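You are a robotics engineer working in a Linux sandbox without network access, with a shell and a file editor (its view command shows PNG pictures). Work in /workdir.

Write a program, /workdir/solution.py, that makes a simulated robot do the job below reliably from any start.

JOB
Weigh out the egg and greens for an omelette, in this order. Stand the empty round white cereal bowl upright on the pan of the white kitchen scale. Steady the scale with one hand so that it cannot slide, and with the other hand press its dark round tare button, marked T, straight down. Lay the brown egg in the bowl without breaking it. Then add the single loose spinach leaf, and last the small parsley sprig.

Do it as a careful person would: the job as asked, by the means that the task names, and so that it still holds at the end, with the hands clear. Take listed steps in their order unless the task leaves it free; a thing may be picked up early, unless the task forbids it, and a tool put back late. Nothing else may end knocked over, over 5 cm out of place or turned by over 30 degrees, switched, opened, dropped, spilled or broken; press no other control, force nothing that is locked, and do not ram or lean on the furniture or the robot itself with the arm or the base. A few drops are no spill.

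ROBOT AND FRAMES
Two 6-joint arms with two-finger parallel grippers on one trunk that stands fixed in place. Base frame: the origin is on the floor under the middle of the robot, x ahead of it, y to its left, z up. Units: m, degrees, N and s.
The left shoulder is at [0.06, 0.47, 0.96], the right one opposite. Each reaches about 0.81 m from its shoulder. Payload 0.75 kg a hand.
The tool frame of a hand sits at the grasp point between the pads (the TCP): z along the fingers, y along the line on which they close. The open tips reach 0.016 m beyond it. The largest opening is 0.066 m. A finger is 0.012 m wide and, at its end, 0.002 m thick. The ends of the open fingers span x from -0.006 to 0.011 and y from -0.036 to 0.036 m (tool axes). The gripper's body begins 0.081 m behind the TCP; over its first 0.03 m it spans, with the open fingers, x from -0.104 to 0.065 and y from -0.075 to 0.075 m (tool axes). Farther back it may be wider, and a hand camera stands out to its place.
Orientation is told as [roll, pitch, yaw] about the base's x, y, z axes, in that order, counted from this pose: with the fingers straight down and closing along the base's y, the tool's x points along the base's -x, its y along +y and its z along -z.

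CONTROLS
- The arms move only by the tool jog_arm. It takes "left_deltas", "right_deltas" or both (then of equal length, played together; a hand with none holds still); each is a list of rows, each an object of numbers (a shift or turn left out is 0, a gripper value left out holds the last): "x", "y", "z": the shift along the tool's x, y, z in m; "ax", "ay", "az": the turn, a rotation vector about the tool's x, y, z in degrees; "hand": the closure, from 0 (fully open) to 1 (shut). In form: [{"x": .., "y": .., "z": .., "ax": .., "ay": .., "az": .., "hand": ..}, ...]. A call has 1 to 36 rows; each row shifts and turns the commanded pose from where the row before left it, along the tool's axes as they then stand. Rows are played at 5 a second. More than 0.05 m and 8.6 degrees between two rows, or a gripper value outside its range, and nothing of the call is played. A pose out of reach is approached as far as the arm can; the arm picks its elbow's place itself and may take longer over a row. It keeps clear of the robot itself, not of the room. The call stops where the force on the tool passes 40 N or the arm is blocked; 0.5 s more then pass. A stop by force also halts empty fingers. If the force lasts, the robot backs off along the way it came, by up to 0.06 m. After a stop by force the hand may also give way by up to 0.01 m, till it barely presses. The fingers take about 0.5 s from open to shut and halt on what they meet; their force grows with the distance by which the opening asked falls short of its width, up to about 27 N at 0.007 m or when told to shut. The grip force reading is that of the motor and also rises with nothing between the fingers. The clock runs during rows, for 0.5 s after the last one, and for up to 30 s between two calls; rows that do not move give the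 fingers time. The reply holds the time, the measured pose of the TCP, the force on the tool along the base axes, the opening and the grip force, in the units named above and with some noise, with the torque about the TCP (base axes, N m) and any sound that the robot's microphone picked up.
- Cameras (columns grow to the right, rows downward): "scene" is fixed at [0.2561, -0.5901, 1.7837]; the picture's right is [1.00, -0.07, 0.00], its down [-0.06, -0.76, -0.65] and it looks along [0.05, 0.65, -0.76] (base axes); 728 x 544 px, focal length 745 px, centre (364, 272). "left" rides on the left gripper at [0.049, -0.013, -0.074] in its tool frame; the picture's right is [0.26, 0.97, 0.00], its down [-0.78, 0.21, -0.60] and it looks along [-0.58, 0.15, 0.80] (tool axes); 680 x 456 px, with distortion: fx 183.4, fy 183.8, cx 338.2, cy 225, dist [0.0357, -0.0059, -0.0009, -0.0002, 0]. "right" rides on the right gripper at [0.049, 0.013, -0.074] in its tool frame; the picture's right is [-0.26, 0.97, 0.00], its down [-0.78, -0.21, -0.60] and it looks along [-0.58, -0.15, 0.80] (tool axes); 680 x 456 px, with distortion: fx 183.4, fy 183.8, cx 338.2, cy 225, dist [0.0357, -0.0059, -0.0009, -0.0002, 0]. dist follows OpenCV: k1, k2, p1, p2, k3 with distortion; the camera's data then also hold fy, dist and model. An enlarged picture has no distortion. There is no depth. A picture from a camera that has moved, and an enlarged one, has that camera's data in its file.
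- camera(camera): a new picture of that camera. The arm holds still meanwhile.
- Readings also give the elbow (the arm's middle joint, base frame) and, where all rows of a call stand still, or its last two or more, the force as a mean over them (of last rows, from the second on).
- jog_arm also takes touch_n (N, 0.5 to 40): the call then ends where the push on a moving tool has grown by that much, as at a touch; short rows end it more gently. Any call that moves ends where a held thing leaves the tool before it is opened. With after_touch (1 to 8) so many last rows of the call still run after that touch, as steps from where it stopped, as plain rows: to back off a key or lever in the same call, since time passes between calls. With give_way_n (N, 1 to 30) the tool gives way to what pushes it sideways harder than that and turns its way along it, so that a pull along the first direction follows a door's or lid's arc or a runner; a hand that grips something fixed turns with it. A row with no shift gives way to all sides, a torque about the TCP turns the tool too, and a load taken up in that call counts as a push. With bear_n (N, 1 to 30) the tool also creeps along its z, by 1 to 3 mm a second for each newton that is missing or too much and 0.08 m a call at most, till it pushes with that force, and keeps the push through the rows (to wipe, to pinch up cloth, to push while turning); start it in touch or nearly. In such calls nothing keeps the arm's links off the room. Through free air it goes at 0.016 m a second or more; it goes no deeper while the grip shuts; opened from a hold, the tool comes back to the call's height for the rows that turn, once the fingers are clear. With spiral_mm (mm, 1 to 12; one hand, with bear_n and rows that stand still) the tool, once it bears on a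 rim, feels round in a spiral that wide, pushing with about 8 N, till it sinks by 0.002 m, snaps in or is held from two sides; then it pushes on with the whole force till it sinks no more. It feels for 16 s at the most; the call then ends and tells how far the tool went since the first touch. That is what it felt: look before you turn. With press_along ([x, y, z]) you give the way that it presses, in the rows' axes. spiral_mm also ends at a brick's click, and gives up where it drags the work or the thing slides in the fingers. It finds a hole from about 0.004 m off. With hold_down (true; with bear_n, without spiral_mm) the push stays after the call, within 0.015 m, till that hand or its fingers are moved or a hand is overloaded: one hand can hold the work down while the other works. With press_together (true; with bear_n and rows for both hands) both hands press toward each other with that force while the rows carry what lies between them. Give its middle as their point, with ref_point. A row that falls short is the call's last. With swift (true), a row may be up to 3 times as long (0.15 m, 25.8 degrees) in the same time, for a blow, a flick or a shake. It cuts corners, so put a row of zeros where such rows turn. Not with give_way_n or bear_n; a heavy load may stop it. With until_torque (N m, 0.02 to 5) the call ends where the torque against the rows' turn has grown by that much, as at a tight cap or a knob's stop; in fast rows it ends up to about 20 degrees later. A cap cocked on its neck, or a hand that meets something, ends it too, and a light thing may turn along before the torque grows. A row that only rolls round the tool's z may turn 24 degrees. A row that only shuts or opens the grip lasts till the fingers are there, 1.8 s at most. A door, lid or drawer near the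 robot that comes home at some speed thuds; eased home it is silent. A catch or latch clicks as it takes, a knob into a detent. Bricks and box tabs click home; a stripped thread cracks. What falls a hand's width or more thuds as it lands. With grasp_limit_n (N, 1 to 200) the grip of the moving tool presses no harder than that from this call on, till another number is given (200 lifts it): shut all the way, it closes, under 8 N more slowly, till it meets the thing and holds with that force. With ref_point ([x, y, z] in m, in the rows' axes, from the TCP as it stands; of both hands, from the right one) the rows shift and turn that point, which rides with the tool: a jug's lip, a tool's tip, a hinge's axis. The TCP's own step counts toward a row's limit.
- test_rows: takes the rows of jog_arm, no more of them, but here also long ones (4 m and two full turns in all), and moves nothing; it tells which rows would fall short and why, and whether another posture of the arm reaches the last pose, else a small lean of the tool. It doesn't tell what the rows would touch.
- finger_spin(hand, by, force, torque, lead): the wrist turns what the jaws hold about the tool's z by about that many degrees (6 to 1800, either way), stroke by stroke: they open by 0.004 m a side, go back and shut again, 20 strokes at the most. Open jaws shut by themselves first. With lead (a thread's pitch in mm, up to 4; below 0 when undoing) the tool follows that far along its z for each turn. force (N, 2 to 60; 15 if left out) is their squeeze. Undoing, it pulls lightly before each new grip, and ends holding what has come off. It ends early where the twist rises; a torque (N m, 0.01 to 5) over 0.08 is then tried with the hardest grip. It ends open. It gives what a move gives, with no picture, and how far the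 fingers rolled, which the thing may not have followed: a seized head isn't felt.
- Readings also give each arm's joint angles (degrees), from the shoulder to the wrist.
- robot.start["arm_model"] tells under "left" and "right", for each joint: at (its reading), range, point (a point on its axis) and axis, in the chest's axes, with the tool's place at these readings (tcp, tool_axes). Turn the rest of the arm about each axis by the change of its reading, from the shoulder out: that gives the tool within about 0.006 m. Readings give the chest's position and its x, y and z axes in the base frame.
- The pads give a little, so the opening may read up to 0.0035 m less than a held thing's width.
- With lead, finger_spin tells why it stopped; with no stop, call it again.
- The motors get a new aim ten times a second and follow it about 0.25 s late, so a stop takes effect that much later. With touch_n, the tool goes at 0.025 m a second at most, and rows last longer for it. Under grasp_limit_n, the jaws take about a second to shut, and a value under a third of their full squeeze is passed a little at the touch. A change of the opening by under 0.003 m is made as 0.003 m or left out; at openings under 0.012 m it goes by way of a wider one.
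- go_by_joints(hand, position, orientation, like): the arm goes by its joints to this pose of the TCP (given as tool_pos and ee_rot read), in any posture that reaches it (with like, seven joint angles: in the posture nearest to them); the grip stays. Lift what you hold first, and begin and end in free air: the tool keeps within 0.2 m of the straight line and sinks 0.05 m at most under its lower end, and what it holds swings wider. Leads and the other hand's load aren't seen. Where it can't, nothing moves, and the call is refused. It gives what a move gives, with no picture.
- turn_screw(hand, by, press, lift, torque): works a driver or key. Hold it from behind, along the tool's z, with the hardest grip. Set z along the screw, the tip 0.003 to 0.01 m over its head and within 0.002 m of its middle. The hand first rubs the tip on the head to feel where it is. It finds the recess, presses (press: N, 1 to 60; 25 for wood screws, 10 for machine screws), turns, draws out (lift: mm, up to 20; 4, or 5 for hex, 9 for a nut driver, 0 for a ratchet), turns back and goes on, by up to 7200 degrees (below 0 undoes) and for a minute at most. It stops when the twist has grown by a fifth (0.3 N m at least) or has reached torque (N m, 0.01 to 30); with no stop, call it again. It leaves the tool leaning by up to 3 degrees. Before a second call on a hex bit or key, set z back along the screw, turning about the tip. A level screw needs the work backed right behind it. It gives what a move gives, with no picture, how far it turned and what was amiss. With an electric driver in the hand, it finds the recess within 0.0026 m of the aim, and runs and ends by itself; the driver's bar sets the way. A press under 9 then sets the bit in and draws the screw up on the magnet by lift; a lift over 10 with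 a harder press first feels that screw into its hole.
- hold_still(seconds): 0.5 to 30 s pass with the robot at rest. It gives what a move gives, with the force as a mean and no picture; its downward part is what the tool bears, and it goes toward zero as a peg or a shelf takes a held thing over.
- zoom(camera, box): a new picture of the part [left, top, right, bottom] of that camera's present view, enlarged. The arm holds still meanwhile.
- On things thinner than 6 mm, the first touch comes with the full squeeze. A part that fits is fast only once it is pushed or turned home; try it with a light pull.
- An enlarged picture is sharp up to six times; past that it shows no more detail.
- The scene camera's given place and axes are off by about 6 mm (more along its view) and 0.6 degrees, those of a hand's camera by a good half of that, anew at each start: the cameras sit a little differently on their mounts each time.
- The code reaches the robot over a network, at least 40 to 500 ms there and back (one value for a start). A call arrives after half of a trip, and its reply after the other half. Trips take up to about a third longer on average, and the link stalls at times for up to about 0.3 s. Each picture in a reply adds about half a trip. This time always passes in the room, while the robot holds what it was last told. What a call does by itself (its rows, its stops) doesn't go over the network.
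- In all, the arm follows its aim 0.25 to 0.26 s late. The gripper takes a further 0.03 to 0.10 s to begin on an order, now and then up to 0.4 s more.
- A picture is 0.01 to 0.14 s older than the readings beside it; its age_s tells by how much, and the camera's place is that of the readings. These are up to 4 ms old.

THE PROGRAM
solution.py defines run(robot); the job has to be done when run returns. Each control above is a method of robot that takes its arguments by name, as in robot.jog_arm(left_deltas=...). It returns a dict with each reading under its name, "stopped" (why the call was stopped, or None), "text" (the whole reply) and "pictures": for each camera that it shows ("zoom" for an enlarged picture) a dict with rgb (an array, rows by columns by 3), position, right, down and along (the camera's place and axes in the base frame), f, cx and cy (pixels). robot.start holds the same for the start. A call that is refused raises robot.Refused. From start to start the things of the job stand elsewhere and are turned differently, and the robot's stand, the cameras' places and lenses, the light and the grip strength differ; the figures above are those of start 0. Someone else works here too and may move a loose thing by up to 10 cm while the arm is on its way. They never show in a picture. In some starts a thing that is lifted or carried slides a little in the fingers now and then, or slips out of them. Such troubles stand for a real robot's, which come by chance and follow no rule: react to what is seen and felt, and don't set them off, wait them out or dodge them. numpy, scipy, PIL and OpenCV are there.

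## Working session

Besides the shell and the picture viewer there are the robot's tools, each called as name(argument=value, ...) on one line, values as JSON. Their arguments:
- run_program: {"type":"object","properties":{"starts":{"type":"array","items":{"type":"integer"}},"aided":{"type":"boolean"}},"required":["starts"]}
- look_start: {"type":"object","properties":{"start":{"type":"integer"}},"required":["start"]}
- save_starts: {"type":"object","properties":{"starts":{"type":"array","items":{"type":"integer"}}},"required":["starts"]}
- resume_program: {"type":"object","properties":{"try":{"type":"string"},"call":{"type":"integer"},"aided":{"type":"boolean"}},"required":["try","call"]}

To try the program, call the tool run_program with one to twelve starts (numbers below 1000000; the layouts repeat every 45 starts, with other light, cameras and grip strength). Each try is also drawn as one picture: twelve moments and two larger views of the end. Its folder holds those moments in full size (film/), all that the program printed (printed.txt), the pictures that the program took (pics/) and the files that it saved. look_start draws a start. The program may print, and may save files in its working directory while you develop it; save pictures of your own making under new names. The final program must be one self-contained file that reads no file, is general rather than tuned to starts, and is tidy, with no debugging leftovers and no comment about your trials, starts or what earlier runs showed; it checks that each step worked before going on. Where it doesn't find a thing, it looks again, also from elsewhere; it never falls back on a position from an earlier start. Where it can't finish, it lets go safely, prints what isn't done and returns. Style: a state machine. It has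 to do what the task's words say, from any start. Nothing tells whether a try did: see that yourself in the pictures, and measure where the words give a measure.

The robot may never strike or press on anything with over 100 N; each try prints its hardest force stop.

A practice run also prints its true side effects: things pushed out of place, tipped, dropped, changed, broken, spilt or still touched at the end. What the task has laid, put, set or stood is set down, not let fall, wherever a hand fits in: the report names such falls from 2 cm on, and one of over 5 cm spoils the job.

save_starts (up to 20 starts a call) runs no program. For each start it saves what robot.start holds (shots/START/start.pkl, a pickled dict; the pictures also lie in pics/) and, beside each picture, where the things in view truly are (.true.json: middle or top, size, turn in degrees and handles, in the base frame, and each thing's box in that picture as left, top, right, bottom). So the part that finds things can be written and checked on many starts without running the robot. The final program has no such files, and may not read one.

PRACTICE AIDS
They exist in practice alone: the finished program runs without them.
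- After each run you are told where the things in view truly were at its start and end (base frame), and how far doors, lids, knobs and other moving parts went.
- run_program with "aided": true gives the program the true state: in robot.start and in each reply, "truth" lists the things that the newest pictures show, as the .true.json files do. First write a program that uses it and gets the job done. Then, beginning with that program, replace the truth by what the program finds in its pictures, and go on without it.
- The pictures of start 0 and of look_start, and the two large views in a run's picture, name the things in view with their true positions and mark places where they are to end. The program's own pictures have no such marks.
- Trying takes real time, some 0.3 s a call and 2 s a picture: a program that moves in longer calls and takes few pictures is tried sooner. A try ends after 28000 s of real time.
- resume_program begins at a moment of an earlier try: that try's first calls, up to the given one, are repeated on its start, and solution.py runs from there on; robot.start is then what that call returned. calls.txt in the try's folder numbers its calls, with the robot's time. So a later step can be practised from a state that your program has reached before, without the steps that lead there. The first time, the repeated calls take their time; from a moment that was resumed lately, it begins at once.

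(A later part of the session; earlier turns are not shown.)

```bash
cd /workdir && cat src/20_arm.py && cat src/05_dev.py && cat dev/e15.py | head -80
```

```text
# ---------------------------------------------------------------- kinematics

@dataclass
class Pose:
    point: np.ndarray
    axes: np.ndarray

    def shifted(self, vector):
        return Pose(self.point + vector, self.axes)

    def carry(self, local):
        return self.point + np.asarray(local) @ self.axes.T

    def local(self, points):
        return (np.asarray(points) - self.point) @ self.axes

    def toward(self, other, share):
        return Pose(self.point + share * (other.point - self.point),
                    self.axes @ turn(share * turn_of(self.axes.T @ other.axes)))

    def gap(self, other):
        return norm(other.point - self.point), norm(turn_of(self.axes.T @ other.axes))


def read_pose(reply, side):
    turned = Rotation.from_euler("xyz", reply[f"{side}_ee_rot"], degrees=True).as_matrix()
    return Pose(np.array(reply[f"{side}_tool_pos"]), turned @ FINGERS_DOWN)


def arm_points(side, joints):
    """Elbow, wrist and the tool's pose."""
    waist = rot_z(joints[0])
    elbow = SHOULDERS[side] + waist @ rot_y(joints[SHOULDER]) @ UPPER_ARM
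    forearm = waist @ rot_y(joints[SHOULDER] + joints[ELBOW])
    wrist = elbow + FOREARM * forearm[:, 2]
    axes = forearm @ rot_z(joints[3]) @ rot_y(joints[PITCH]) @ rot_z(joints[5])
    return elbow, wrist, Pose(wrist + HAND * axes[:, 2], axes)


def forward(side, joints):
    return arm_points(side, joints)[2]


def inverse(side, pose):
    """Joints with the elbow up; a pose out of reach gives the stretched arm."""
    wrist = pose.point - HAND * pose.axes[:, 2] - SHOULDERS[side]
    upper, kink = norm(UPPER_ARM), np.arctan2(UPPER_ARM[0], UPPER_ARM[2])
    bend = np.arccos(np.clip((wrist @ wrist - upper ** 2 - FOREARM ** 2) / (2 * upper * FOREARM), -1, 1))
    waist = bearing(wrist)
    shoulder = (np.arctan2(norm(wrist[:2]), wrist[2]) - kink
                - np.arctan2(FOREARM * np.sin(bend), upper + FOREARM * np.cos(bend)))
    rest = (rot_z(waist) @ rot_y(shoulder + bend + kink)).T @ pose.axes
    return np.array([waist, shoulder, bend + kink, np.arctan2(rest[1, 2], rest[0, 2]),
                     np.arccos(np.clip(rest[2, 2], -1, 1)), np.arctan2(rest[2, 1], -rest[2, 0])])


def tool_axes(facing, lean=0.0, lean_toward=None):
    """Fingers down with the camera looking toward the bearing facing, then their tips swung out by lean."""
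    toward = facing if lean_toward is None else lean_toward
    return rot_z(toward) @ rot_y(-lean) @ rot_z(facing - toward) @ FINGERS_DOWN


def rows_between(start, goal):
    """Rows for jog_arm that take the command from one pose to the other."""
    distance, angle = start.gap(goal)
    count = int(max(distance / 0.048, angle / np.radians(8.4))) + 1
    poses = [start.toward(goal, share) for share in np.linspace(0, 1, count + 1)]
    steps = [np.r_[a.local(b.point), np.degrees(turn_of(a.axes.T @ b.axes))] for a, b in zip(poses, poses[1:])]
    return [dict(zip(("x", "y", "z", "ax", "ay", "az"), map(float, step))) for step in steps]


# ---------------------------------------------------------------- an arm

class Arm:
    """Moves one arm in true coordinates: corrects its readings and takes up its joints' friction.

    Things are approached and left by the shoulder alone. At the counter's height that is a
    vertical move, and no other joint has to turn round on the way.
    """

    # How far a command must lead each joint to move it.
    DRAG = np.radians([0.15, 1.0, 0.35, 0.2, 0.25, 0.2])
    JOINT_LOW = np.radians([-150, -85, 25, -150, 15, -168])
    JOINT_HIGH = np.radians([150, 66, 160, 150, 123, 168])
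    # With a straighter elbow, the friction of shoulder and elbow together reads like a collision.
    STRETCHED = np.radians(49)

    def __init__(self, robot, side):
        self.robot, self.side, self.shoulder = robot, side, SHOULDERS[side]
        self.mount, self.clicks = None, 0
        self.forget()
        self.drag, self.lead = self.DRAG.copy(), np.zeros(6)
        self.take(robot.start)
        self.home = inverse(side, Pose(self.shoulder + [0.26, 0.0, 0.19], FINGERS_DOWN))

    def take(self, reply):
        self.read = read_pose(reply, self.side)
        self.joints = inverse(self.side, self.read)
        self.opening = reply[f"{self.side}_opening"]
        self.borne = reply[f"{self.side}_wrist_force"][2]
        self.clicks += "click" in str(reply.get("heard", ""))

    @property
    def pose(self):
        return self.pose_at(self.joints)

    def pose_at(self, joints):
        return forward(self.side, joints + self.offsets).shifted(self.shift)

    def joints_for(self, pose):
        return inverse(self.side, pose.shifted(-self.shift)) - self.offsets

    def reaches(self, pose):
        joints = self.joints_for(pose)
        return bool(np.all((joints > self.JOINT_LOW) & (joints < self.JOINT_HIGH)))

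    def outward(self, xy):
        return bearing(xy[:2] - self.shoulder[:2])

    def distance(self, xy):
        return norm(np.asarray(xy)[..., :2] - self.shoulder[:2])

    def raised(self, joints, height):
        return joints - np.eye(6)[SHOULDER] * height / self.distance(self.pose_at(joints).point)

    def over(self, pose, height):
        return self.raised(self.joints_for(pose), height)

    def folded(self, joints):
        """Joint positions that lead from these to an unstretched arm, by the shoulder and then by the elbow."""
        bend = self.STRETCHED - joints[ELBOW]
        if bend < np.radians(1):
            return [joints]
        corner = joints - bend / 2 * (np.eye(6)[SHOULDER] - np.eye(6)[PITCH])
        return [joints, np.minimum(corner, self.JOINT_HIGH), corner + bend * (np.eye(6)[ELBOW] - np.eye(6)[PITCH])]

    def viewpoint(self, target, distance, lean=0.0, swerve=0.0):
        """Joints with which the camera sees the target from the distance, as steeply as the arm can."""
        toward = self.outward(target) + swerve
        sight = CAMERA + distance * rot_y(np.radians(-7))[:, 2]
        for lean in np.arange(lean, np.radians(62), np.radians(3)):
            axes = tool_axes(toward, lean)
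            joints = self.joints_for(Pose(target - axes @ sight, axes))
            if joints[ELBOW] > self.STRETCHED and joints[PITCH] < self.JOINT_HIGH[PITCH]:
                break
        return self.folded(joints)[-1]

    # ---- moving

    def jog(self, rows, **options):
        for first in range(0, len(rows), 36):
            reply = self.robot.jog_arm(**{f"{self.side}_deltas": rows[first:first + 36]}, **options)
            self.take(reply)
            trace("  jog", self.side, reply["time"], len(rows), self.pose.point, "L %.3f" % norm(arm_points(self.side, self.joints)[1] - self.shoulder), "F %.0f" % norm(reply[self.side + "_wrist_force"]), reply[self.side + "_wrist_force"][2], "o", self.opening, reply.get("heard") or "", "STOP " + reply["stopped"][:230] if reply["stopped"] else "", dev_note(self, reply))
            if reply["stopped"]:
                self.lead = np.zeros(6)
                raise Setback(f"the {self.side} arm was " + reply["stopped"].split(";")[0])

    def follow(self, path, opening=None):
        """Go through the joint positions, one for each row, with the command leading them as needed."""
        joints, rows, before = self.joints, [], np.clip(self.lead / self.drag, -1, 1)
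        command = forward(self.side, joints + self.lead)
        for target in np.clip(path, self.JOINT_LOW, self.JOINT_HIGH):
            self.lead = np.clip(self.lead + 4 * (target - joints), -self.drag, self.drag)
            if target[ELBOW] < self.STRETCHED:
                pair = [SHOULDER, ELBOW]
                self.lead[pair] *= np.abs(target - joints)[pair] > 1e-4
            joints, goal = target, forward(self.side, target + self.lead)
            rows += rows_between(command, goal)
            command = goal
        if opening is not None:
            rows[-min(3, len(rows)) if opening > self.opening else 0]["hand"] = closure(opening)
        self.jog(rows)
        if np.max(np.abs(joints - self.joints)) > np.radians(6):
            raise Setback(f"the {self.side} arm did not get where it was sent")
        # What a joint falls short by after it has turned round tells its drag.
        after = self.lead / self.drag
        lesson = (np.abs(after - before) > 1.9) * after * (joints - self.joints)
        self.drag = np.clip(self.drag + 0.3 * lesson, 0.5 * self.DRAG, 1.8 * self.DRAG)
        self.lead = after * self.drag
        trace("     miss", np.degrees(joints - self.joints).round(2), "drag", np.degrees(self.drag).round(2), after.round(1))

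    def paced(self, corners, step):
        """Joint positions for the rows of a way through the corners that begins and ends gently."""
        poses = [self.pose_at(joints) for joints in corners]
        gaps = np.array([a.gap(b) for a, b in zip(poses, poses[1:])])
        rows = np.r_[0.0, np.cumsum(np.max(gaps / [step, np.radians(250 * step)], 1) + 1e-9)]
        shares = np.linspace(0, 1, int(rows[-1]) + 3)[1:]
        shares += 0.4 * (shares ** 2 * (3 - 2 * shares) - shares)
        return list(np.array([np.interp(shares * rows[-1], rows, joint) for joint in np.transpose(corners)]).T)

    def glide(self, joints, step=0.015, opening=None):
        self.follow(self.paced([self.joints, joints], step), opening)

    def rise(self, height, step=0.012):
        end = self.pose.point[2] + height
        for _ in range(3):
            self.glide(self.raised(self.joints, end - self.pose.point[2]), step)
            if end - self.pose.point[2] < max(0.2 * height, 0.005):
                break

    def descend(self, pose, heights):
        """Come down toward the pose through the heights over it, as long as nothing is in the way."""
        for height in heights:
            self.glide(self.over(pose, height), 0.008)
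            if self.pose.point[2] > pose.point[2] + height + 0.009:
                raise Setback("something is in the fingers' way")

    def nudge(self, height):
        """Shift the command by the shoulder alone, however far that takes it from the hand."""
        command = self.joints + self.lead
        goal = self.raised(command, height)
        self.jog(rows_between(forward(self.side, command), forward(self.side, goal)))
        self.lead = goal - self.joints

    @property
    def push(self):
        """How far the command lies under the hand, beyond what friction takes up."""
        return (self.lead - self.drag)[SHOULDER] * self.distance(self.pose.point)

    def lower(self, end, push, stride=0.004):
        """Feel down to the height end; tell whether something holds the hand up against the push."""
        while self.push < push:
            left = self.pose.point[2] - self.push - end
            if left < 0.0005:
                return False
            self.nudge(-min(stride, left))
        return True

    def set_opening(self, opening):
        self.jog([{"hand": closure(opening)}, {}])

    def grip(self, force):
        self.jog([{"hand": 1.0}, {}], grasp_limit_n=force)
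        self.settle()

    def settle(self):
        """Wait for the fingers to come to rest."""
        for _ in range(5):
            opening = self.opening
            self.jog([{}])
            if opening - self.opening < 0.0005:
                break

    def scrape_shut(self, force):
        """Shut fingers whose tips rest on something, easing off them until they slide and at last lift."""
        height, sliding = self.pose.point[2], False
        self.nudge(self.push + 0.25 * self.drag[SHOULDER] * self.distance(self.pose.point))
        self.jog([{"hand": 1.0}], grasp_limit_n=force)
        for _ in range(30):
            opening = self.opening
            if sliding:
                self.jog([{}])
            elif self.pose.point[2] < height + 0.0005:
                self.nudge(0.002)
            else:
                break
            sliding = opening - self.opening > 0.0005

    # ---- seeing

    def raw_view(self, points):
        """A picture by the hand's camera, enlarged to the points if they are in view."""
        lens, first = View(self.robot.start["pictures"][self.side]), read_pose(self.robot.start, self.side)
        lens.position = self.read.carry(first.local(lens.position))
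        lens.axes = lens.axes @ first.axes @ self.read.axes.T
        box = self.corrected(lens).box(points)
        if box is None:
            return View(self.robot.camera(camera=self.side)["pictures"][self.side])
        return View(self.robot.zoom(camera=self.side, box=box)["pictures"]["zoom"])

    def corrected(self, view):
        pose = self.pose
        view.position = pose.carry(self.read.local(view.position) + (0.0 if self.mount is None else self.mount))
        view.axes = view.axes @ self.read.axes @ pose.axes.T
        return view

    def look(self, xy, reach, z=SCALE_TOP):
        view = self.corrected(self.raw_view(at(xy[:2] + reach * heading(degrees(0, 330, 30)), z)))
        trace("  look", self.side, dev_keep(view))
        return view

    # ---- calibration

    def forget(self):
        self.offsets, self.shift, self.sightings = np.zeros(6), np.zeros(3), []

    def measure_mount(self):
        """Find where the camera sits from how it sees the open fingertips."""
        around_tips = self.pose.carry([[x, y, TIP] for x in (-0.02, 0.03) for y in (-0.06, 0.06)])
        self.mount = find_mount(self.raw_view(around_tips), self.read.point, self.read.axes, self.opening)
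        trace("mount", self.side, self.mount)
        if self.mount is not None:
            self.forget()

    def calibrate(self, scale, bowl):
        """Learn the joints' offsets from one more look at the scale."""
        view = self.look(scale.xy, 0.16 if self.sightings else 0.19)
        seen, covariance, score = sight_scale(view, scale, bowl)
        trace("sight", self.side, score, (seen[:3] - np.r_[scale.xy, SCALE_TOP]) * 1000, np.degrees(seen[3:]))
        if score < 0.5:
            return
        pose = self.pose
        floor = np.diag([0.001] * 3 + [np.radians(0.25)] * 3) ** 2
        sightings = self.sightings + [(self.joints, pose.local(seen[:3]), pose.axes.T @ turn(seen[3:]),
                                       at(scale.xy, SCALE_TOP), np.linalg.inv(np.linalg.cholesky(covariance + floor)))]
        working = inverse(self.side, Pose(self.shoulder + [0.45, 0.0, 0.0], FINGERS_DOWN))

        def residuals(values):
            offsets, shift = values[:6], at(values[6:], 0.0)
            # However far the joints are off, the fingertips mostly are so by millimetres only.
            drift = forward(self.side, working + offsets).point - forward(self.side, working).point
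            misses = [offsets / np.radians(4), shift[:2] / 0.012, drift / 0.012]
            for joints, point, axes, middle, weight in sightings:
                hand = forward(self.side, joints + offsets).shifted(shift)
                misses.append(weight @ np.r_[hand.carry(point) - middle, turn_of(hand.axes @ axes)])
            return np.concatenate(misses)

        result = least_squares(residuals, np.r_[self.offsets, self.shift[:2]], x_scale=0.01)
        trace("calibrate", self.side, 2 * result.cost, np.degrees(result.x[:6]).round(1), result.x[6:] * 1000)
        if 2 * result.cost < 30 + 15 * len(sightings):
            self.offsets, self.shift, self.sightings = result.x[:6], at(result.x[6:], 0.0), sightings
import pickle as _pickle
np.set_printoptions(suppress=True, linewidth=220, precision=4)
_LOG = []
TRACE_FILE = "log.txt"
def trace(*items):
    def show(v):
        if isinstance(v, (float, np.floating)): return "%.4f" % v
        return str(v)
    line = " ".join(show(v) for v in items)
    if TRACE_FILE is None: print(line)
    elif TRACE_FILE:
        with open(TRACE_FILE, "a") as f: f.write(line + "\n")


_COUNT = [0]
def dev_keep(view):
    _COUNT[0] += 1
    name = "v%03d" % _COUNT[0]
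    if TRACE_FILE:
        cv2.imwrite(name + ".jpg", view.rgb[..., ::-1], [cv2.IMWRITE_JPEG_QUALITY, 95])
        _pickle.dump({k: v for k, v in vars(view).items() if k != "rgb"}, open(name + ".pkl", "wb"))
    return name
_WATCH = [None]
_LAST = {}
def dev_note(arm, reply):
    out = ""
    for t in reply.get("truth", []):
        if t["name"] not in ("cereal bowl", "kitchen scale", "egg", "spinach leaf", "parsley sprig"): continue
        c = np.array(t.get("centre", [0, 0, 0]))
        if t["name"] == _WATCH[0]:
            out = "| %s tilt %s" % (t["centre"], t["tilt"]) + (" yaw %s" % t["yaw"] if t["name"] == "kitchen scale" else "") + out
        if t["name"] not in _LAST: _LAST[t["name"]] = c
        if norm(c - _LAST[t["name"]]) > 0.004:
            if t["name"] != _WATCH[0] or norm(arm.pose.point - c) > 0.11:
                out += " MOVED %s %s->%s" % (t["name"], _LAST[t["name"]].tolist(), c.tolist())
            _LAST[t["name"]] = c
    other = "left" if arm.side == "right" else "right"
    if reply[other + "_tool_pos"][2] < 0.96: out += " other z %.4f Fz %.1f" % (reply[other + "_tool_pos"][2], reply[other + "_wrist_force"][2])
    return out
def dev_watch(name):
    _WATCH[0] = name
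    return name
def dev_say(c):
    if c.arm is None: return "none %.1f" % c.cost
    z = c.pose.axes[:, 2]; q = np.degrees(c.arm.joints_for(c.pose))
    return "%s cost %.1f lean %.0f L %.3f roll %.0f at %s open %.3f %s" % (c.arm.side, c.cost, np.degrees(np.arccos(min(1, -z[2]))), norm(c.pose.point - HAND * z - c.arm.shoulder), q[5], c.pose.point, c.opening, "RELAY" if isinstance(c.detail, Sighting) else c.detail if not isinstance(c.detail, Choice) else "")
EXP = [(0, tilt, off, 2.5, 2.5, swing) for tilt in (0, 1.3) for off in (0, 4.5, 9) for swing in (-20, -10, 10, 20)]
import random
random.shuffle(EXP)
def run(robot):
    job = Job(robot); job.survey(); job.calibrate()
    food = job.step = SPINACH; dev_watch(food.name)
    job.look()
    def truth():
        r = [t for t in robot.hold_still(seconds=0.5)["truth"] if t["name"] == food.name]
        return r[0] if r else dict(centre=[0, 0, 0], tilt=-1, yaw=0)
    home = job.foods[food]
    for lean, tilt, off, force, force2, swing in EXP:
       stage = 0; key = (lean, tilt, off, force, force2, swing)
       try:
        grasp = cheapest(map(job.plan_grasp, job.arms)); arm = grasp.arm or arm
        if not grasp: break
        def leaned(grasp):
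            seen = job.foods[food]
            facing = seen.angle + np.pi * (heading(seen.angle) @ heading(bearing(-grasp.pose.axes[:2, 0])) < 0)
            out = heading(facing)
            s = np.sign(((seen.outline - seen.xy) @ out).max() + ((seen.outline - seen.xy) @ out).min())
            axes = rot_z(facing + np.radians(swing)) @ rot_x(np.radians(s * tilt)) @ rot_y(-np.radians(s * lean)) @ FINGERS_DOWN
            point = at(seen.xy + s * off / 1000 * out, COUNTER) - axes @ lowest_tip(axes) - 0.006 * at(axes[:, 2], 0.0)
            point[2] += 0.001 + 0.03 * abs(np.radians(tilt))
            return Pose(point, axes), out
        pose, out = leaned(grasp)
        if not (arm.reaches(pose) and np.isfinite(strain(arm, pose.point, pose.axes)) and np.isfinite(job.room(food).crowding(pose, grasp.opening))):
            trace("RESULT", *key, "SKIP", "z0 99"); continue
        job.bring(arm, arm.over(pose, HOVER), FULL_OPENING)
        place = job.where(food); job.spot(arm.look(place, 0.09, place[2]), food, around(place, 0.09))
        grasp = job.plan_grasp(arm); t0 = truth(); pose, out = leaned(grasp); seen = job.foods[food]
        arm.glide(arm.over(pose, 0.045), opening=grasp.opening)
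        arm.descend(pose, (0.032, 0.021, 0.010))
        arm.lower(pose.point[2] - 0.025, 0.006); z0 = arm.pose.point[2]; err = (arm.pose.point - pose.point) * 1000
        aerr = np.degrees(turn_of(pose.axes.T @ arm.pose.axes))
        stalk = ((seen.outline - seen.xy) @ out).max() + ((seen.outline - seen.xy) @ out).min()
        arm.scrape_shut(force)
        o = arm.opening; z1 = arm.pose.point[2]
        if force2 != force: arm.jog([{}], grasp_limit_n=force2)
        o2 = arm.opening; z2 = arm.pose.point[2]; ts = [t0]
        try:
            arm.rise(0.025, 0.008); ts.append(truth()); stage = 1
            if ts[-1]["centre"][2] - t0["centre"][2] < 0.006: raise Setback("not lifted")
            stage = 2
            top = arm.pose
            arm.glide(arm.joints_for(Pose(top.point + 0.01 * UP, top.axes @ rot_z(0.5) @ rot_y(0.25))), 0.018)
            back = Pose(at(top.point[:2] + home.xy - seen.xy, top.point[2]), rot_z(wrap(2 * (home.angle - seen.angle)) / 2) @ top.axes)
            arm.glide(arm.joints_for(back), 0.018); ts.append(truth())
            stage = 9
        except Setback: pass
        trace("RESULT", *key, "OK  " if stage == 9 else "FAIL", stage, "along %.1f" % (err[:2] @ out), "z0 %.1f up %.1f %.1f" % (z0 * 1000 - 900, (z1 - z0) * 1000, (z2 - z0) * 1000), "aerr", aerr.round(1), "open %.1f %.1f" % (o * 1000, o2 * 1000), "tilts", [t["tilt"] for t in ts], "yaw", t0["yaw"], "stalk %.0f" % (stalk * 1000))
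        if stage == 9:
            arm.lower(z0 + 0.002, 0.005)
            job.foods[food] = home
        arm.set_opening(0.06); arm.rise(0.06)
       except Setback as e:
        trace("RESULT", *key, "FAIL", e); arm.set_opening(0.06); arm.rise(0.06)
       if stage < 9: job.look()
    job.send_home(*job.arms)
```

```bash
cd /workdir && sed -n 1,260p src/10_vision.py
```

```text
# ---------------------------------------------------------------- pictures

def blur(image, sigma):
    return cv2.GaussianBlur(image, (0, 0), sigma)


def disc(radius):
    size = 2 * max(1, int(round(radius))) + 1
    return cv2.getStructuringElement(cv2.MORPH_ELLIPSE, (size, size))


def morph(mask, operation, radius):
    return cv2.morphologyEx(mask.astype(np.uint8), operation, disc(radius)) > 0


def sample(image, pixels, outside=0.0):
    return ndimage.map_coordinates(image, [pixels[..., 1], pixels[..., 0]], order=1, cval=outside)


class View:
    """A picture together with its camera."""

    def __init__(self, picture):
        self.rgb = picture["rgb"]
        self.position = np.array(picture["position"], float)
        u, _, vt = np.linalg.svd([picture["right"], picture["down"], picture["along"]])
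        self.axes = u @ vt
        self.focal = np.array([picture["f"], picture.get("fy", picture["f"])], float)
        self.middle = np.array([picture["cx"], picture["cy"]], float)
        self.distortion = np.array(picture.get("dist", np.zeros(5)), float)
        self.size = np.array(self.rgb.shape[1::-1])

    def project(self, points):
        local = (np.asarray(points) - self.position) @ self.axes.T
        depth = np.maximum(local[..., 2], 1e-4)
        x, y = local[..., 0] / depth, local[..., 1] / depth
        k1, k2, p1, p2, k3 = self.distortion
        r2 = np.minimum(x * x + y * y, 6.0)
        gain = 1 + r2 * (k1 + r2 * (k2 + r2 * k3))
        bent = [x * gain + 2 * p1 * x * y + p2 * (r2 + 2 * x * x),
                y * gain + p1 * (r2 + 2 * y * y) + 2 * p2 * x * y]
        return np.stack(bent, -1) * self.focal + self.middle

    def shows(self, points, margin=0):
        pixels = self.project(points)
        return np.all((pixels >= margin) & (pixels <= self.size - 1 - margin), -1)

    def box(self, points):
        """The part of the picture that holds the points, or None if that is next to nothing."""
        pixels = np.clip(self.project(points), 0, self.size)
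        low, high = pixels.min(0), pixels.max(0)
        return [float(v) for v in (*low, *high)] if np.all(high - low > 24) else None

    def slide(self, point, z):
        """Where the line of sight through the point reaches height z."""
        ray = point - self.position
        return self.position + ray * (z - self.position[2]) / ray[2]


class Plan:
    """A view redrawn from above on the level plane at height z, with the counter's white as 1."""

    def __init__(self, view, area, z, step=0.001):
        self.view, self.z, self.step = view, z, step
        self.origin = np.array(area[0], float)
        xs, ys = (np.arange(area[0][i], area[1][i], step) for i in (0, 1))
        self.xy = np.stack(np.meshgrid(xs, ys), -1)
        pixels = view.project(at(self.xy, z))
        self.seen = np.all((pixels >= 1) & (pixels <= view.size - 2), -1)
        pixels = np.clip(pixels, -1, view.size).astype(np.float32)
        rgb = view.rgb.astype(np.float32)
        middle = at(np.mean(area, 0), z)
        pixels_per_step = view.focal[0] * step / norm(middle - view.position)
        if pixels_per_step > 1.3:
            rgb = blur(rgb, 0.4 * pixels_per_step)
        rgb = cv2.remap(rgb, pixels[..., 0], pixels[..., 1], cv2.INTER_LINEAR,
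                        borderMode=cv2.BORDER_REPLICATE)
        self.rgb = rgb / self._white(rgb)
        red, green, blue = np.moveaxis(blur(self.rgb, 0.0006 / step), -1, 0)
        self.light = self.rgb.mean(-1)
        self.value = np.maximum(red, green)
        self.colour = (self.value - blue) / (self.value + 0.08) * self.seen
        self.greenness = (green - red) / (self.value + 0.08)
        self.hidden = ~self.seen | self._robot()

    def _white(self, rgb):
        pixels = rgb[::3, ::3][self.seen[::3, ::3]]
        pixels = pixels[(pixels.min(1) > 0.7 * pixels.max(1)) & (pixels.max(1) > 90)]
        if len(pixels) < 30:
            return np.full(3, 200.0, np.float32)
        light = pixels.mean(1)
        low, high = np.percentile(light, [55, 90])
        return pixels[(light >= low) & (light <= high)].mean(0)

    def _robot(self):
        dark = (self.value < 0.45) & (self.colour < 0.15) & self.seen
        labels, count = ndimage.label(dark)
        large = np.bincount(labels.ravel(), minlength=count + 1) * self.step ** 2 > 0.0007
        large[labels[morph(~self.seen, cv2.MORPH_DILATE, 1)]] = True
        large[0] = False
        return morph(large[labels], cv2.MORPH_DILATE, 0.002 / self.step)

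    def pick(self, image, xy, outside=0.0):
        return sample(image.astype(np.float32), (np.asarray(xy) - self.origin) / self.step, outside)


def around(xy, reach):
    return np.array([xy[:2] - reach, xy[:2] + reach])


# ---------------------------------------------------------------- finding the food

@dataclass
class Sighting:
    xy: np.ndarray
    angle: float        # direction of its longer side
    length: float
    width: float
    whole: bool         # nothing hides a part of it
    outline: np.ndarray  # points that it covers, stalk included
    balls: np.ndarray    # middles and radii of balls that fill it
    floor: float         # height of what it lies on

    def moved(self, xy, angle, floor):
        """The same thing turned by the angle and laid elsewhere."""
        spin = rot_z(angle)[:2, :2].T
        balls = np.c_[(self.balls[:, :2] - self.xy) @ spin + xy, self.balls[:, 2:] + [floor - self.floor, 0.0]]
        return replace(self, xy=xy, angle=self.angle + angle, outline=(self.outline - self.xy) @ spin + xy,
                       balls=balls, floor=floor)


def fill_with_balls(plan, mask, thickest):
    depth = ndimage.distance_transform_edt(mask)[mask] * plan.step
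    points, balls = plan.xy[mask], []
    while len(points) and len(balls) < 24:
        k = np.argmax(depth)
        radius = np.clip(depth[k], 0.003, thickest)
        balls.append([*points[k], plan.z, radius])
        left = norm(points - points[k]) > radius + 0.005
        points, depth = points[left], depth[left]
    return np.array(balls)


def food_mask(plan, food):
    coloured = plan.colour > 0.19
    if food is EGG:
        return ndimage.binary_fill_holes(coloured & (plan.greenness < -0.03) & (plan.greenness > -0.36))
    green = (plan.colour > 0.24) & (plan.greenness > -0.01) & (plan.value > 0.1)
    core = morph(green, cv2.MORPH_ERODE, 0.002 / plan.step).astype(np.float32)
    # In light and in shade, spinach is a yellower green than parsley, whose stalk is told by its thinness.
    red_share, green_share = (blur(core * plan.rgb[..., k], 0.004 / plan.step) for k in (0, 1))
    spinach = (green_share > 0.005) & (red_share > 0.79 * green_share)
    return green & (spinach if food is SPINACH else ~(spinach & morph(green, cv2.MORPH_OPEN, 0.0035 / plan.step)))


def find_food(view, food, area, floor=COUNTER, step=0.001):
    """The best match for the food within the area, taken to lie at height floor, or None."""
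    plan = Plan(view, area, floor + food.middle, step)
    mask = food_mask(plan, food)
    solid = morph(morph(mask, cv2.MORPH_CLOSE, 0.0015 / step), cv2.MORPH_OPEN, 0.004 / step)
    groups, count = ndimage.label(morph(solid, cv2.MORPH_DILATE, (0.006 if food is PARSLEY else 0.001) / step))
    best, least = None, np.inf
    for label in range(1, count + 1):
        blob = solid & (groups == label)
        body = plan.xy[blob]
        xy = body.mean(0)
        # Seen at a slant, the thing's height stretches its outline along the line of sight.
        slant = (xy - view.position[:2]) / (view.position[2] - plan.z)
        stretch = food.half_height ** 2 / 4 * np.outer(slant, slant)
        spread = np.cov(body.T)
        variances, directions = np.linalg.eigh(spread - stretch)
        width, length = 4 * np.sqrt(np.maximum(variances, 1e-6))
        expected = food.area * np.sqrt(1 + np.pi * food.half_height ** 2 / food.area * (slant @ slant))
        share = len(body) * step ** 2 / expected
        if not 0.25 < share < 1.9 or length > (0.115 if food is PARSLEY else 0.085):
            continue
        near = morph(blob, cv2.MORPH_DILATE, 0.003 / step)
        rim = morph(blob, cv2.MORPH_DILATE, 0.012 / step) & ~morph(blob, cv2.MORPH_DILATE, 0.005 / step)
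        edge = np.ones_like(blob)
        edge[1:-1, 1:-1] = plan.hidden[1:-1, 1:-1]
        cut = np.count_nonzero(near & edge) * step ** 2 > 2e-5
        misfit = abs(np.log(share)) + 3 * np.mean(mask[rim]) + 0.2 * cut
        if misfit < min(least, 1.7):
            parts, _ = ndimage.label(morph(mask, cv2.MORPH_DILATE, 0.002 / step))
            outline = blob | mask & np.isin(parts, parts[blob & mask])
            best, least = Sighting(xy, bearing(directions[:, 1]), length, width, share > 0.6 and not cut,
                                   plan.xy[outline], fill_with_balls(plan, outline, food.half_height), floor), misfit
    return best


# ---------------------------------------------------------------- finding the bowl

def rim_strength(plan, centres, radii):
    """How much the circles with these centres and radii look like the bright rim."""
    spokes = heading(np.linspace(0, 2 * np.pi, 120, endpoint=False))
    light = blur(np.log(plan.light + 0.05), 0.0007 / plan.step)
    covered = morph(plan.hidden | (plan.colour > 0.2), cv2.MORPH_DILATE, 0.003 / plan.step)
    circles = centres[:, None] + radii[:, None, None] * spokes
    inner, top, outer = (plan.pick(light, circles + offset * spokes) for offset in (-0.004, 0.0, 0.004))
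    seen = plan.pick(covered, circles, 1.0) < 0.5
    ridge = 0.6 * np.tanh((top - inner) / 0.035) + 0.4 * np.tanh((top - outer) / 0.035)
    return (ridge * seen).sum(1) / np.maximum(seen.sum(1), 70)


def find_bowl(view, area, floor=COUNTER):
    """The middle of the upright bowl within the area and the strength of the match, or None."""
    z, step = floor + BOWL_HEIGHT, 0.0015
    plan = Plan(view, [area[0] - 0.085, area[1] + 0.085], z, step)
    light = np.log(plan.light + 0.05)
    fine = blur(light, 0.8) - blur(light, 3.0)
    slope = cv2.Sobel(fine, cv2.CV_32F, 1, 0) + 1j * cv2.Sobel(fine, cv2.CV_32F, 0, 1)
    size = np.abs(slope) + 1e-6
    weight = size / (size + 0.04) * ~morph(plan.hidden | (plan.colour > 0.2), cv2.MORPH_DILATE, 2)
    offsets = np.arange(-54, 55) * step
    spoke = offsets[None, :] + 1j * offsets[:, None] + 1e-9
    inner, outer = (np.exp(-0.5 * ((np.abs(spoke) - r) / 0.0013) ** 2)
                    for r in (RIM_RADIUS - 0.002, RIM_RADIUS + 0.002))
    votes = 0.0
    for power, ring in ((1, inner - 0.5 * outer), (2, 0.5 * (inner + outer))):
        field, kernel = weight * (slope / size) ** power, ring * (spoke / np.abs(spoke)) ** power
        for part in (np.real, np.imag):
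            votes = votes + cv2.filter2D(part(field).astype(np.float32), -1, part(kernel).astype(np.float32),
                                         borderType=cv2.BORDER_CONSTANT)
    votes[np.any((plan.xy < area[0]) | (plan.xy > area[1]), -1)] = 0
    peaks = (votes == ndimage.maximum_filter(votes, 15)) & (votes > 0.6 * votes.max()) & (votes > 0)
    # From close by, a small error in the camera's height changes the rim's apparent size.
    shifts = np.arange(-0.004, 0.0041, 0.0008)
    fits = np.array(list(product(shifts, shifts, RIM_RADIUS + np.arange(-0.0045, 0.005, 0.0015))))
    best = None
    for xy in plan.xy[peaks][np.argsort(-votes[peaks])[:3]]:
        strengths = rim_strength(Plan(view, around(xy, 0.095), z, 0.0007), xy + fits[:, :2], fits[:, 2])
        if best is None or strengths.max() > best[1]:
            best = xy + fits[np.argmax(strengths), :2], strengths.max()
    return best


def behind_bowl(eye, points, bowl):
    """Which of the points the bowl may hide from the eye."""
    rays = points - eye
    return np.any([norm((eye + rays * (bowl[2] + height - eye[2]) / rays[:, 2:] - bowl)[:, :2]) < radius
                   for height, radius in ((BOWL_HEIGHT, 0.083), (0.03, 0.072))], 0)


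# ---------------------------------------------------------------- finding the scale

@dataclass
class Scale:
    xy: np.ndarray
    angle: float

    def place(self, uv):
        return self.xy + np.asarray(uv) @ rot_z(self.angle)[:2, :2].T

    def local(self, xy):
        return (np.asarray(xy)[..., :2] - self.xy) @ rot_z(self.angle)[:2, :2]

    def corners(self, margin=0.0):
        return at(self.place((SCALE_HALF + margin) * [[1, 1], [1, -1], [-1, -1], [-1, 1]]), SCALE_TOP)
```

```bash
cd /workdir && grep -h RESULT runs/053*/log.txt | sort -k2,2n -k7,7n | awk '{print}' | head -120; cat dev/sum.py; cat build.py
```

```text
RESULT -45 0 0 4.5000 13 0 OK   9 z0 11.9 w 37 shift -9 open [38. 38. 38. 38. 38.] tilts [20, 17, 17]
RESULT -45 0 0 4.5000 13 0 OK   9 z0 13.5 w 37 shift -7 open [38. 38. 38. 38. 38.] tilts [21, 18, 18]
RESULT -45 0 0 4.5000 13 0 OK   9 z0 13.6 w 36 shift -4 open [37.4 37.4 37.4 37.4 37.4] tilts [21, 17, 17]
RESULT -45 0 0 4.5000 13 0 SKIP z0 99
RESULT -45 0 0 4.5000 13 0 SKIP z0 99
RESULT -25 0 0 4.5000 13 -40 OK   9 z0 11.7 w 38 shift -6 open [35.7 35.7 35.7 35.7 35.7] tilts [21, 25, 25]
RESULT -25 0 0 4.5000 13 -40 OK   9 z0 12.0 w 38 shift -11 open [37.1 37.1 37.1 37.1 37.1] tilts [20, 23, 23]
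RESULT -25 0 0 4.5000 13 -40 OK   9 z0 12.4 w 37 shift -13 open [36. 36. 36. 36. 36.] tilts [21, 20, 20]
RESULT -25 0 0 4.5000 13 -40 OK   9 z0 12.8 w 38 shift -11 open [36. 36. 36. 36. 36.] tilts [21, 21, 21]
RESULT -25 0 0 4.5000 13 -40 OK   9 z0 14.2 w 37 shift -12 open [36.9 36.7 36.7 36.7 36.7] tilts [21, 18, 18]
RESULT -25 0 0 4.5000 13 -20 OK   9 z0 12.7 w 40 shift -12 open [37.4 37.4 37.4 37.4 37.4] tilts [21, 23, 23]
RESULT -25 0 0 4.5000 13 -20 OK   9 z0 13.1 w 38 shift -12 open [37.6 37.6 37.6 37.6 37.6] tilts [21, 17, 17]
RESULT -25 0 0 4.5000 13 -20 OK   9 z0 14.0 w 39 shift -12 open [36.8 36.8 36.8 36.8 36.8] tilts [21, 18, 18]
RESULT -25 0 0 4.5000 13 -20 OK   9 z0 14.2 w 38 shift -12 open [36.7 36.7 36.7 36.7 36.7] tilts [21, 18, 19]
RESULT -25 0 0 4.5000 13 -20 OK   9 z0 8.4 w 41 shift -11 open [36.3 35.  34.7 34.1 34.1] tilts [21, 22, 28]
RESULT -25 0 0 4.5000 13 0 OK   9 z0 10.0 w 38 shift -12 open [37.8 37.8 37.8 37.8 37.8] tilts [21, 22, 22]
RESULT -25 0 0 4.5000 13 0 OK   9 z0 11.4 w 37 shift -11 open [37. 37. 37. 37. 37.] tilts [21, 17, 17]
RESULT -25 0 0 4.5000 13 0 OK   9 z0 11.9 w 38 shift -12 open [37.2 37.2 37.2 37.2 37.2] tilts [20, 17, 17]
RESULT -25 0 0 4.5000 13 0 OK   9 z0 13.2 w 37 shift -12 open [37.4 37.4 37.4 37.4 37.4] tilts [21, 18, 18]
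RESULT -25 0 0 4.5000 13 0 OK   9 z0 14.7 w 39 shift -10 open [37.4 37.4 37.4 37.4 37.4] tilts [21, 22, 22]
RESULT -25 0 0 4.5000 13 20 OK   9 z0 10.9 w 33 shift -10 open [33.  33.  32.7 32.7 32.7] tilts [21, 17, 17]
RESULT -25 0 0 4.5000 13 20 OK   9 z0 10.9 w 33 shift -11 open [33.5 33.5 33.5 33.5 33.5] tilts [21, 21, 21]
RESULT -25 0 0 4.5000 13 20 OK   9 z0 12.4 w 32 shift -10 open [34.7 34.4 34.4 34.4 34.2] tilts [21, 18, 17]
RESULT -25 0 0 4.5000 13 20 OK   9 z0 13.0 w 33 shift -10 open [34.  34.  34.  33.2 33.2] tilts [21, 17, 15]
RESULT -25 0 0 4.5000 13 20 OK   9 z0 13.7 w 35 shift -10 open [33.6 33.6 33.6 33.6 33.6] tilts [21, 23, 23]
RESULT -25 0 0 4.5000 13 40 FAIL 1 z0 21.2 w 103 shift -10 open [0. 0.] tilts [21, 21]
RESULT -25 0 0 4.5000 13 40 FAIL something is in the fingers' way
RESULT -25 0 0 4.5000 13 40 FAIL something is in the fingers' way
RESULT -25 0 0 4.5000 13 40 FAIL something is in the fingers' way
RESULT -25 0 0 4.5000 13 40 FAIL something is in the fingers' way
RESULT 0 0 0 4.5000 13 -40 OK   9 z0 11.6 w 37 shift -11 open [36.6 36.6 36.6 36.6 36.6] tilts [21, 18, 18]
RESULT 0 0 0 4.5000 13 -40 OK   9 z0 11.8 w 37 shift -11 open [37.3 37.3 37.3 37.3 37.3] tilts [21, 19, 19]
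RESULT 0 0 0 4.5000 13 -40 OK   9 z0 11.8 w 38 shift -11 open [35.6 35.6 35.6 35.6 35.6] tilts [21, 20, 21]
RESULT 0 0 0 4.5000 13 -40 OK   9 z0 12.3 w 38 shift -10 open [36.8 34.5 34.5 34.5 34.5] tilts [21, 31, 31]
RESULT 0 0 0 4.5000 13 -40 OK   9 z0 12.5 w 38 shift -11 open [36. 36. 36. 36. 36.] tilts [21, 26, 26]
RESULT 0 0 0 4.5000 13 -20 OK   9 z0 10.4 w 39 shift -10 open [36.6 36.6 36.6 36.6 36.6] tilts [21, 17, 17]
RESULT 0 0 0 4.5000 13 -20 OK   9 z0 10.7 w 39 shift -12 open [37.8 37.8 37.8 37.8 37.8] tilts [21, 22, 22]
RESULT 0 0 0 4.5000 13 -20 OK   9 z0 13.2 w 39 shift -10 open [36.8 36.8 36.8 36.8 36.8] tilts [21, 18, 17]
RESULT 0 0 0 4.5000 13 -20 OK   9 z0 13.7 w 38 shift -10 open [37.1 37.1 37.1 37.1 37.1] tilts [21, 18, 18]
RESULT 0 0 0 4.5000 13 -20 OK   9 z0 14.9 w 40 shift -11 open [37.1 37.1 37.1 37.1 37.1] tilts [21, 22, 22]
RESULT 0 0 -4 4.5000 13 0 FAIL 2 z0 10.5 w 38 shift -12 open [37.5 37.5] tilts [21, 21]
RESULT 0 0 -4 4.5000 13 0 OK   9 z0 10.2 w 38 shift -12 open [37.2 37.2 37.2 37.2 37.2] tilts [21, 18, 18]
RESULT 0 0 -4 4.5000 13 0 OK   9 z0 10.5 w 37 shift -11 open [37.3 37.3 37.3 37.3 37.3] tilts [21, 18, 19]
RESULT 0 0 -4 4.5000 13 0 OK   9 z0 11.0 w 38 shift -11 open [37.2 37.2 37.2 37.2 37.2] tilts [21, 18, 18]
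RESULT 0 0 -4 4.5000 13 0 OK   9 z0 11.3 w 37 shift -11 open [37.6 37.6 37.6 37.6 37.6] tilts [21, 18, 18]
RESULT 0 0 -4 4.5000 13 0 OK   9 z0 11.5 w 39 shift -11 open [37.4 37.4 37.4 37.4 37.4] tilts [21, 23, 24]
RESULT 0 0 -4 4.5000 13 0 OK   9 z0 12.2 w 37 shift -11 open [37.6 37.6 37.6 37.6 37.6] tilts [21, 18, 18]
RESULT 0 0 -4 4.5000 13 0 OK   9 z0 13.2 w 38 shift -12 open [37.2 37.2 37.2 37.2 37.2] tilts [21, 21, 21]
RESULT 0 0 -4 4.5000 13 0 OK   9 z0 8.7 w 37 shift -11 open [36. 36. 36. 36. 36.] tilts [21, 14, 14]
RESULT 0 0 -4 4.5000 13 0 OK   9 z0 9.3 w 39 shift -11 open [35.7 35.4 35.4 35.4 35.4] tilts [21, 21, 21]
RESULT 0 0 0 4.5000 13 0 OK   9 z0 10.2 w 37 shift -11 open [37.3 37.1 37.3 37.1 37.1] tilts [21, 18, 18]
RESULT 0 0 0 4.5000 13 0 OK   9 z0 10.3 w 38 shift -12 open [36.8 36.8 36.8 36.8 36.8] tilts [21, 18, 18]
RESULT 0 0 0 4.5000 13 0 OK   9 z0 10.5 w 37 shift -11 open [37.4 37.4 37.4 37.4 37.4] tilts [21, 19, 19]
RESULT 0 0 0 4.5000 13 0 OK   9 z0 10.8 w 39 shift -11 open [36.  36.  36.  35.7 35.7] tilts [21, 22, 22]
RESULT 0 0 0 4.5000 13 0 OK   9 z0 11.1 w 37 shift -12 open [37.2 37.2 37.2 37.2 37.2] tilts [21, 21, 21]
RESULT 0 0 0 4.5000 13 0 OK   9 z0 11.6 w 37 shift -11 open [36.6 36.6 36.6 36.6 36.6] tilts [21, 20, 20]
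RESULT 0 0 0 4.5000 13 0 OK   9 z0 11.8 w 37 shift -11 open [36.6 36.6 36.6 36.6 36.6] tilts [21, 17, 17]
RESULT 0 0 0 4.5000 13 0 OK   9 z0 12.0 w 38 shift -11 open [36.8 36.8 36.8 36.8 36.8] tilts [21, 18, 18]
RESULT 0 0 0 4.5000 13 0 OK   9 z0 12.7 w 37 shift -11 open [36.3 36.3 36.3 36.3 36.3] tilts [21, 21, 22]
RESULT 0 0 0 4.5000 13 0 OK   9 z0 14.8 w 39 shift -11 open [37.7 37.7 37.7 37.7 37.7] tilts [21, 23, 23]
RESULT 0 0 4 4.5000 13 0 OK   9 z0 10.6 w 36 shift -11 open [35. 35. 35. 35. 35.] tilts [21, 18, 17]
RESULT 0 0 4 4.5000 13 0 OK   9 z0 11.0 w 38 shift -11 open [36. 36. 36. 36. 36.] tilts [21, 22, 22]
RESULT 0 0 4 4.5000 13 0 OK   9 z0 11.4 w 37 shift -11 open [36.  36.  36.  35.3 35.3] tilts [21, 21, 20]
RESULT 0 0 4 4.5000 13 0 OK   9 z0 12.0 w 36 shift -11 open [35.5 35.5 35.5 35.5 35.5] tilts [21, 18, 18]
RESULT 0 0 4 4.5000 13 0 OK   9 z0 12.0 w 37 shift -12 open [35.6 35.6 35.6 34.4 34.4] tilts [21, 18, 15]
RESULT 0 0 4 4.5000 13 0 OK   9 z0 12.1 w 36 shift -12 open [36.  36.  36.  35.7 35.7] tilts [21, 21, 19]
RESULT 0 0 4 4.5000 13 0 OK   9 z0 12.1 w 37 shift -11 open [35.6 35.6 35.6 35.6 35.6] tilts [21, 18, 18]
RESULT 0 0 4 4.5000 13 0 OK   9 z0 13.1 w 36 shift -11 open [36.2 36.  36.  36.  36. ] tilts [21, 18, 18]
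RESULT 0 0 4 4.5000 13 0 OK   9 z0 14.9 w 36 shift -11 open [36.3 36.3 36.3 36.3 36.3] tilts [21, 17, 17]
RESULT 0 0 4 4.5000 13 0 OK   9 z0 8.6 w 37 shift -11 open [34.5 34.5 34.5 34.5 34.5] tilts [21, 22, 22]
RESULT 0 0 0 4.5000 13 20 OK   9 z0 11.5 w 33 shift -11 open [33.6 33.6 33.6 33.6 33.6] tilts [20, 18, 18]
RESULT 0 0 0 4.5000 13 20 OK   9 z0 12.1 w 33 shift -11 open [34. 34. 34. 34. 34.] tilts [21, 17, 18]
RESULT 0 0 0 4.5000 13 20 OK   9 z0 12.9 w 33 shift -11 open [34.4 34.4 34.4 34.4 34.4] tilts [21, 18, 18]
RESULT 0 0 0 4.5000 13 20 OK   9 z0 14.1 w 35 shift -11 open [33.6 33.6 33.6 33.6 33.6] tilts [21, 22, 22]
RESULT 0 0 0 4.5000 13 20 OK   9 z0 9.2 w 37 shift -11 open [32.9 32.9 32.9 32.9 32.9] tilts [21, 21, 20]
RESULT 0 0 0 4.5000 13 40 FAIL something is in the fingers' way
RESULT 0 0 0 4.5000 13 40 FAIL something is in the fingers' way
RESULT 0 0 0 4.5000 13 40 FAIL something is in the fingers' way
RESULT 0 0 0 4.5000 13 40 FAIL something is in the fingers' way
RESULT 0 0 0 4.5000 13 40 FAIL something is in the fingers' way
RESULT 25 0 0 4.5000 13 -40 OK   9 z0 11.8 w 38 shift -11 open [36.6 36.6 36.3 36.  36. ] tilts [21, 22, 27]
RESULT 25 0 0 4.5000 13 -40 OK   9 z0 9.9 w 37 shift -10 open [35.6 35.6 35.6 35.6 35.6] tilts [21, 17, 23]
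RESULT 25 0 0 4.5000 13 -40 OK   9 z0 9.9 w 38 shift -9 open [36.4 36.4 36.4 36.4 36.4] tilts [21, 18, 19]
RESULT 25 0 0 4.5000 13 -40 SKIP z0 99
RESULT 25 0 0 4.5000 13 -40 SKIP z0 99
RESULT 25 0 0 4.5000 13 -20 OK   9 z0 10.0 w 40 shift -10 open [36.8 36.8 36.8 36.8 36.8] tilts [21, 19, 18]
RESULT 25 0 0 4.5000 13 -20 OK   9 z0 13.5 w 40 shift -10 open [36.9 36.6 36.6 36.6 36.6] tilts [21, 23, 23]
RESULT 25 0 0 4.5000 13 -20 OK   9 z0 7.8 w 40 shift -11 open [36.6 36.6 36.6 36.6 36.6] tilts [21, 18, 18]
RESULT 25 0 0 4.5000 13 -20 OK   9 z0 9.9 w 39 shift -10 open [36.7 36.7 36.7 36.7 36.7] tilts [21, 19, 19]
RESULT 25 0 0 4.5000 13 -20 SKIP z0 99
RESULT 25 0 0 4.5000 13 0 OK   9 z0 11.0 w 38 shift -10 open [36. 36. 36. 36. 36.] tilts [21, 19, 19]
RESULT 25 0 0 4.5000 13 0 OK   9 z0 12.2 w 37 shift -10 open [36. 36. 36. 36. 36.] tilts [21, 18, 18]
RESULT 25 0 0 4.5000 13 0 OK   9 z0 13.4 w 37 shift -10 open [35.8 35.8 35.8 35.8 35.8] tilts [21, 19, 19]
RESULT 25 0 0 4.5000 13 0 OK   9 z0 9.5 w 37 shift -11 open [36. 36. 36. 36. 36.] tilts [21, 23, 23]
RESULT 25 0 0 4.5000 13 0 SKIP z0 99
RESULT 25 0 0 4.5000 13 20 OK   9 z0 10.5 w 33 shift -11 open [34.6 34.6 34.6 34.6 34.6] tilts [21, 18, 18]
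RESULT 25 0 0 4.5000 13 20 OK   9 z0 11.7 w 33 shift -10 open [34.8 34.8 34.8 34.8 34.8] tilts [21, 19, 19]
RESULT 25 0 0 4.5000 13 20 OK   9 z0 12.4 w 33 shift -11 open [34.3 34.3 34.3 34.3 34.3] tilts [21, 19, 19]
RESULT 25 0 0 4.5000 13 20 OK   9 z0 9.3 w 33 shift -12 open [34.1 33.8 33.8 33.8 33.5] tilts [21, 22, 20]
RESULT 25 0 0 4.5000 13 20 SKIP z0 99
RESULT 25 0 0 4.5000 13 40 OK   9 z0 8.7 w 89 shift -10 open [37.6 29.2 29.2 29.2 29.2] tilts [21, 18, 39]
RESULT 25 0 0 4.5000 13 40 SKIP z0 99
RESULT 25 0 0 4.5000 13 40 SKIP z0 99
RESULT 25 0 0 4.5000 13 40 SKIP z0 99
RESULT 25 0 0 4.5000 13 40 SKIP z0 99
RESULT 45 0 0 4.5000 13 0 SKIP z0 99
RESULT 45 0 0 4.5000 13 0 SKIP z0 99
RESULT 45 0 0 4.5000 13 0 SKIP z0 99
RESULT 45 0 0 4.5000 13 0 SKIP z0 99
RESULT 45 0 0 4.5000 13 0 SKIP z0 99
import sys,glob,re,os
for pat in sys.argv[1:]:
  for d in sorted(glob.glob('/workdir/runs/%s*'%pat)):
    if not os.path.exists(d+'/log.txt'): print(d,'no log'); continue
    L=open(d+'/log.txt').read().splitlines()
    print('##',os.path.basename(d), open(d+'/calls.txt').read().splitlines()[-1], '|', (open(d+'/printed.txt').read().strip().splitlines() or [''])[-1][:200])
    st=''
    for i,l in enumerate(L):
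        if l.startswith('====='): st=l[6:]
        if l.startswith('SETBACK'): print('   ',i,st,l[:150])
        elif 'MOVED' in l: print('   ',i,st,l[l.index('MOVED'):][:200])
        elif 'STOP' in l: print('   ',i,st,l[l.index('STOP'):][:130])
        elif l.startswith('goal') and 'RELAY' in l: print('   ',i,st,'relay')
import glob,sys,re
final='final' in sys.argv
extra=[a for a in sys.argv[1:] if a.endswith('.py')]
parts=[]
for f in sorted(glob.glob('/workdir/src/*.py'))+extra:
    if final and 'dev' in f.split('/')[-1]: continue
    t=open(f).read()
    if final: t=''.join(l for l in t.splitlines(True) if not l.lstrip().startswith('trace('))
    parts.append(t.rstrip('\n')+'\n')
open('/workdir/solution.py','w').write('\n\n'.join(parts))
compile(open('/workdir/solution.py').read(),'solution.py','exec')
print('built',sum(p.count('\n') for p in parts),'lines')
```

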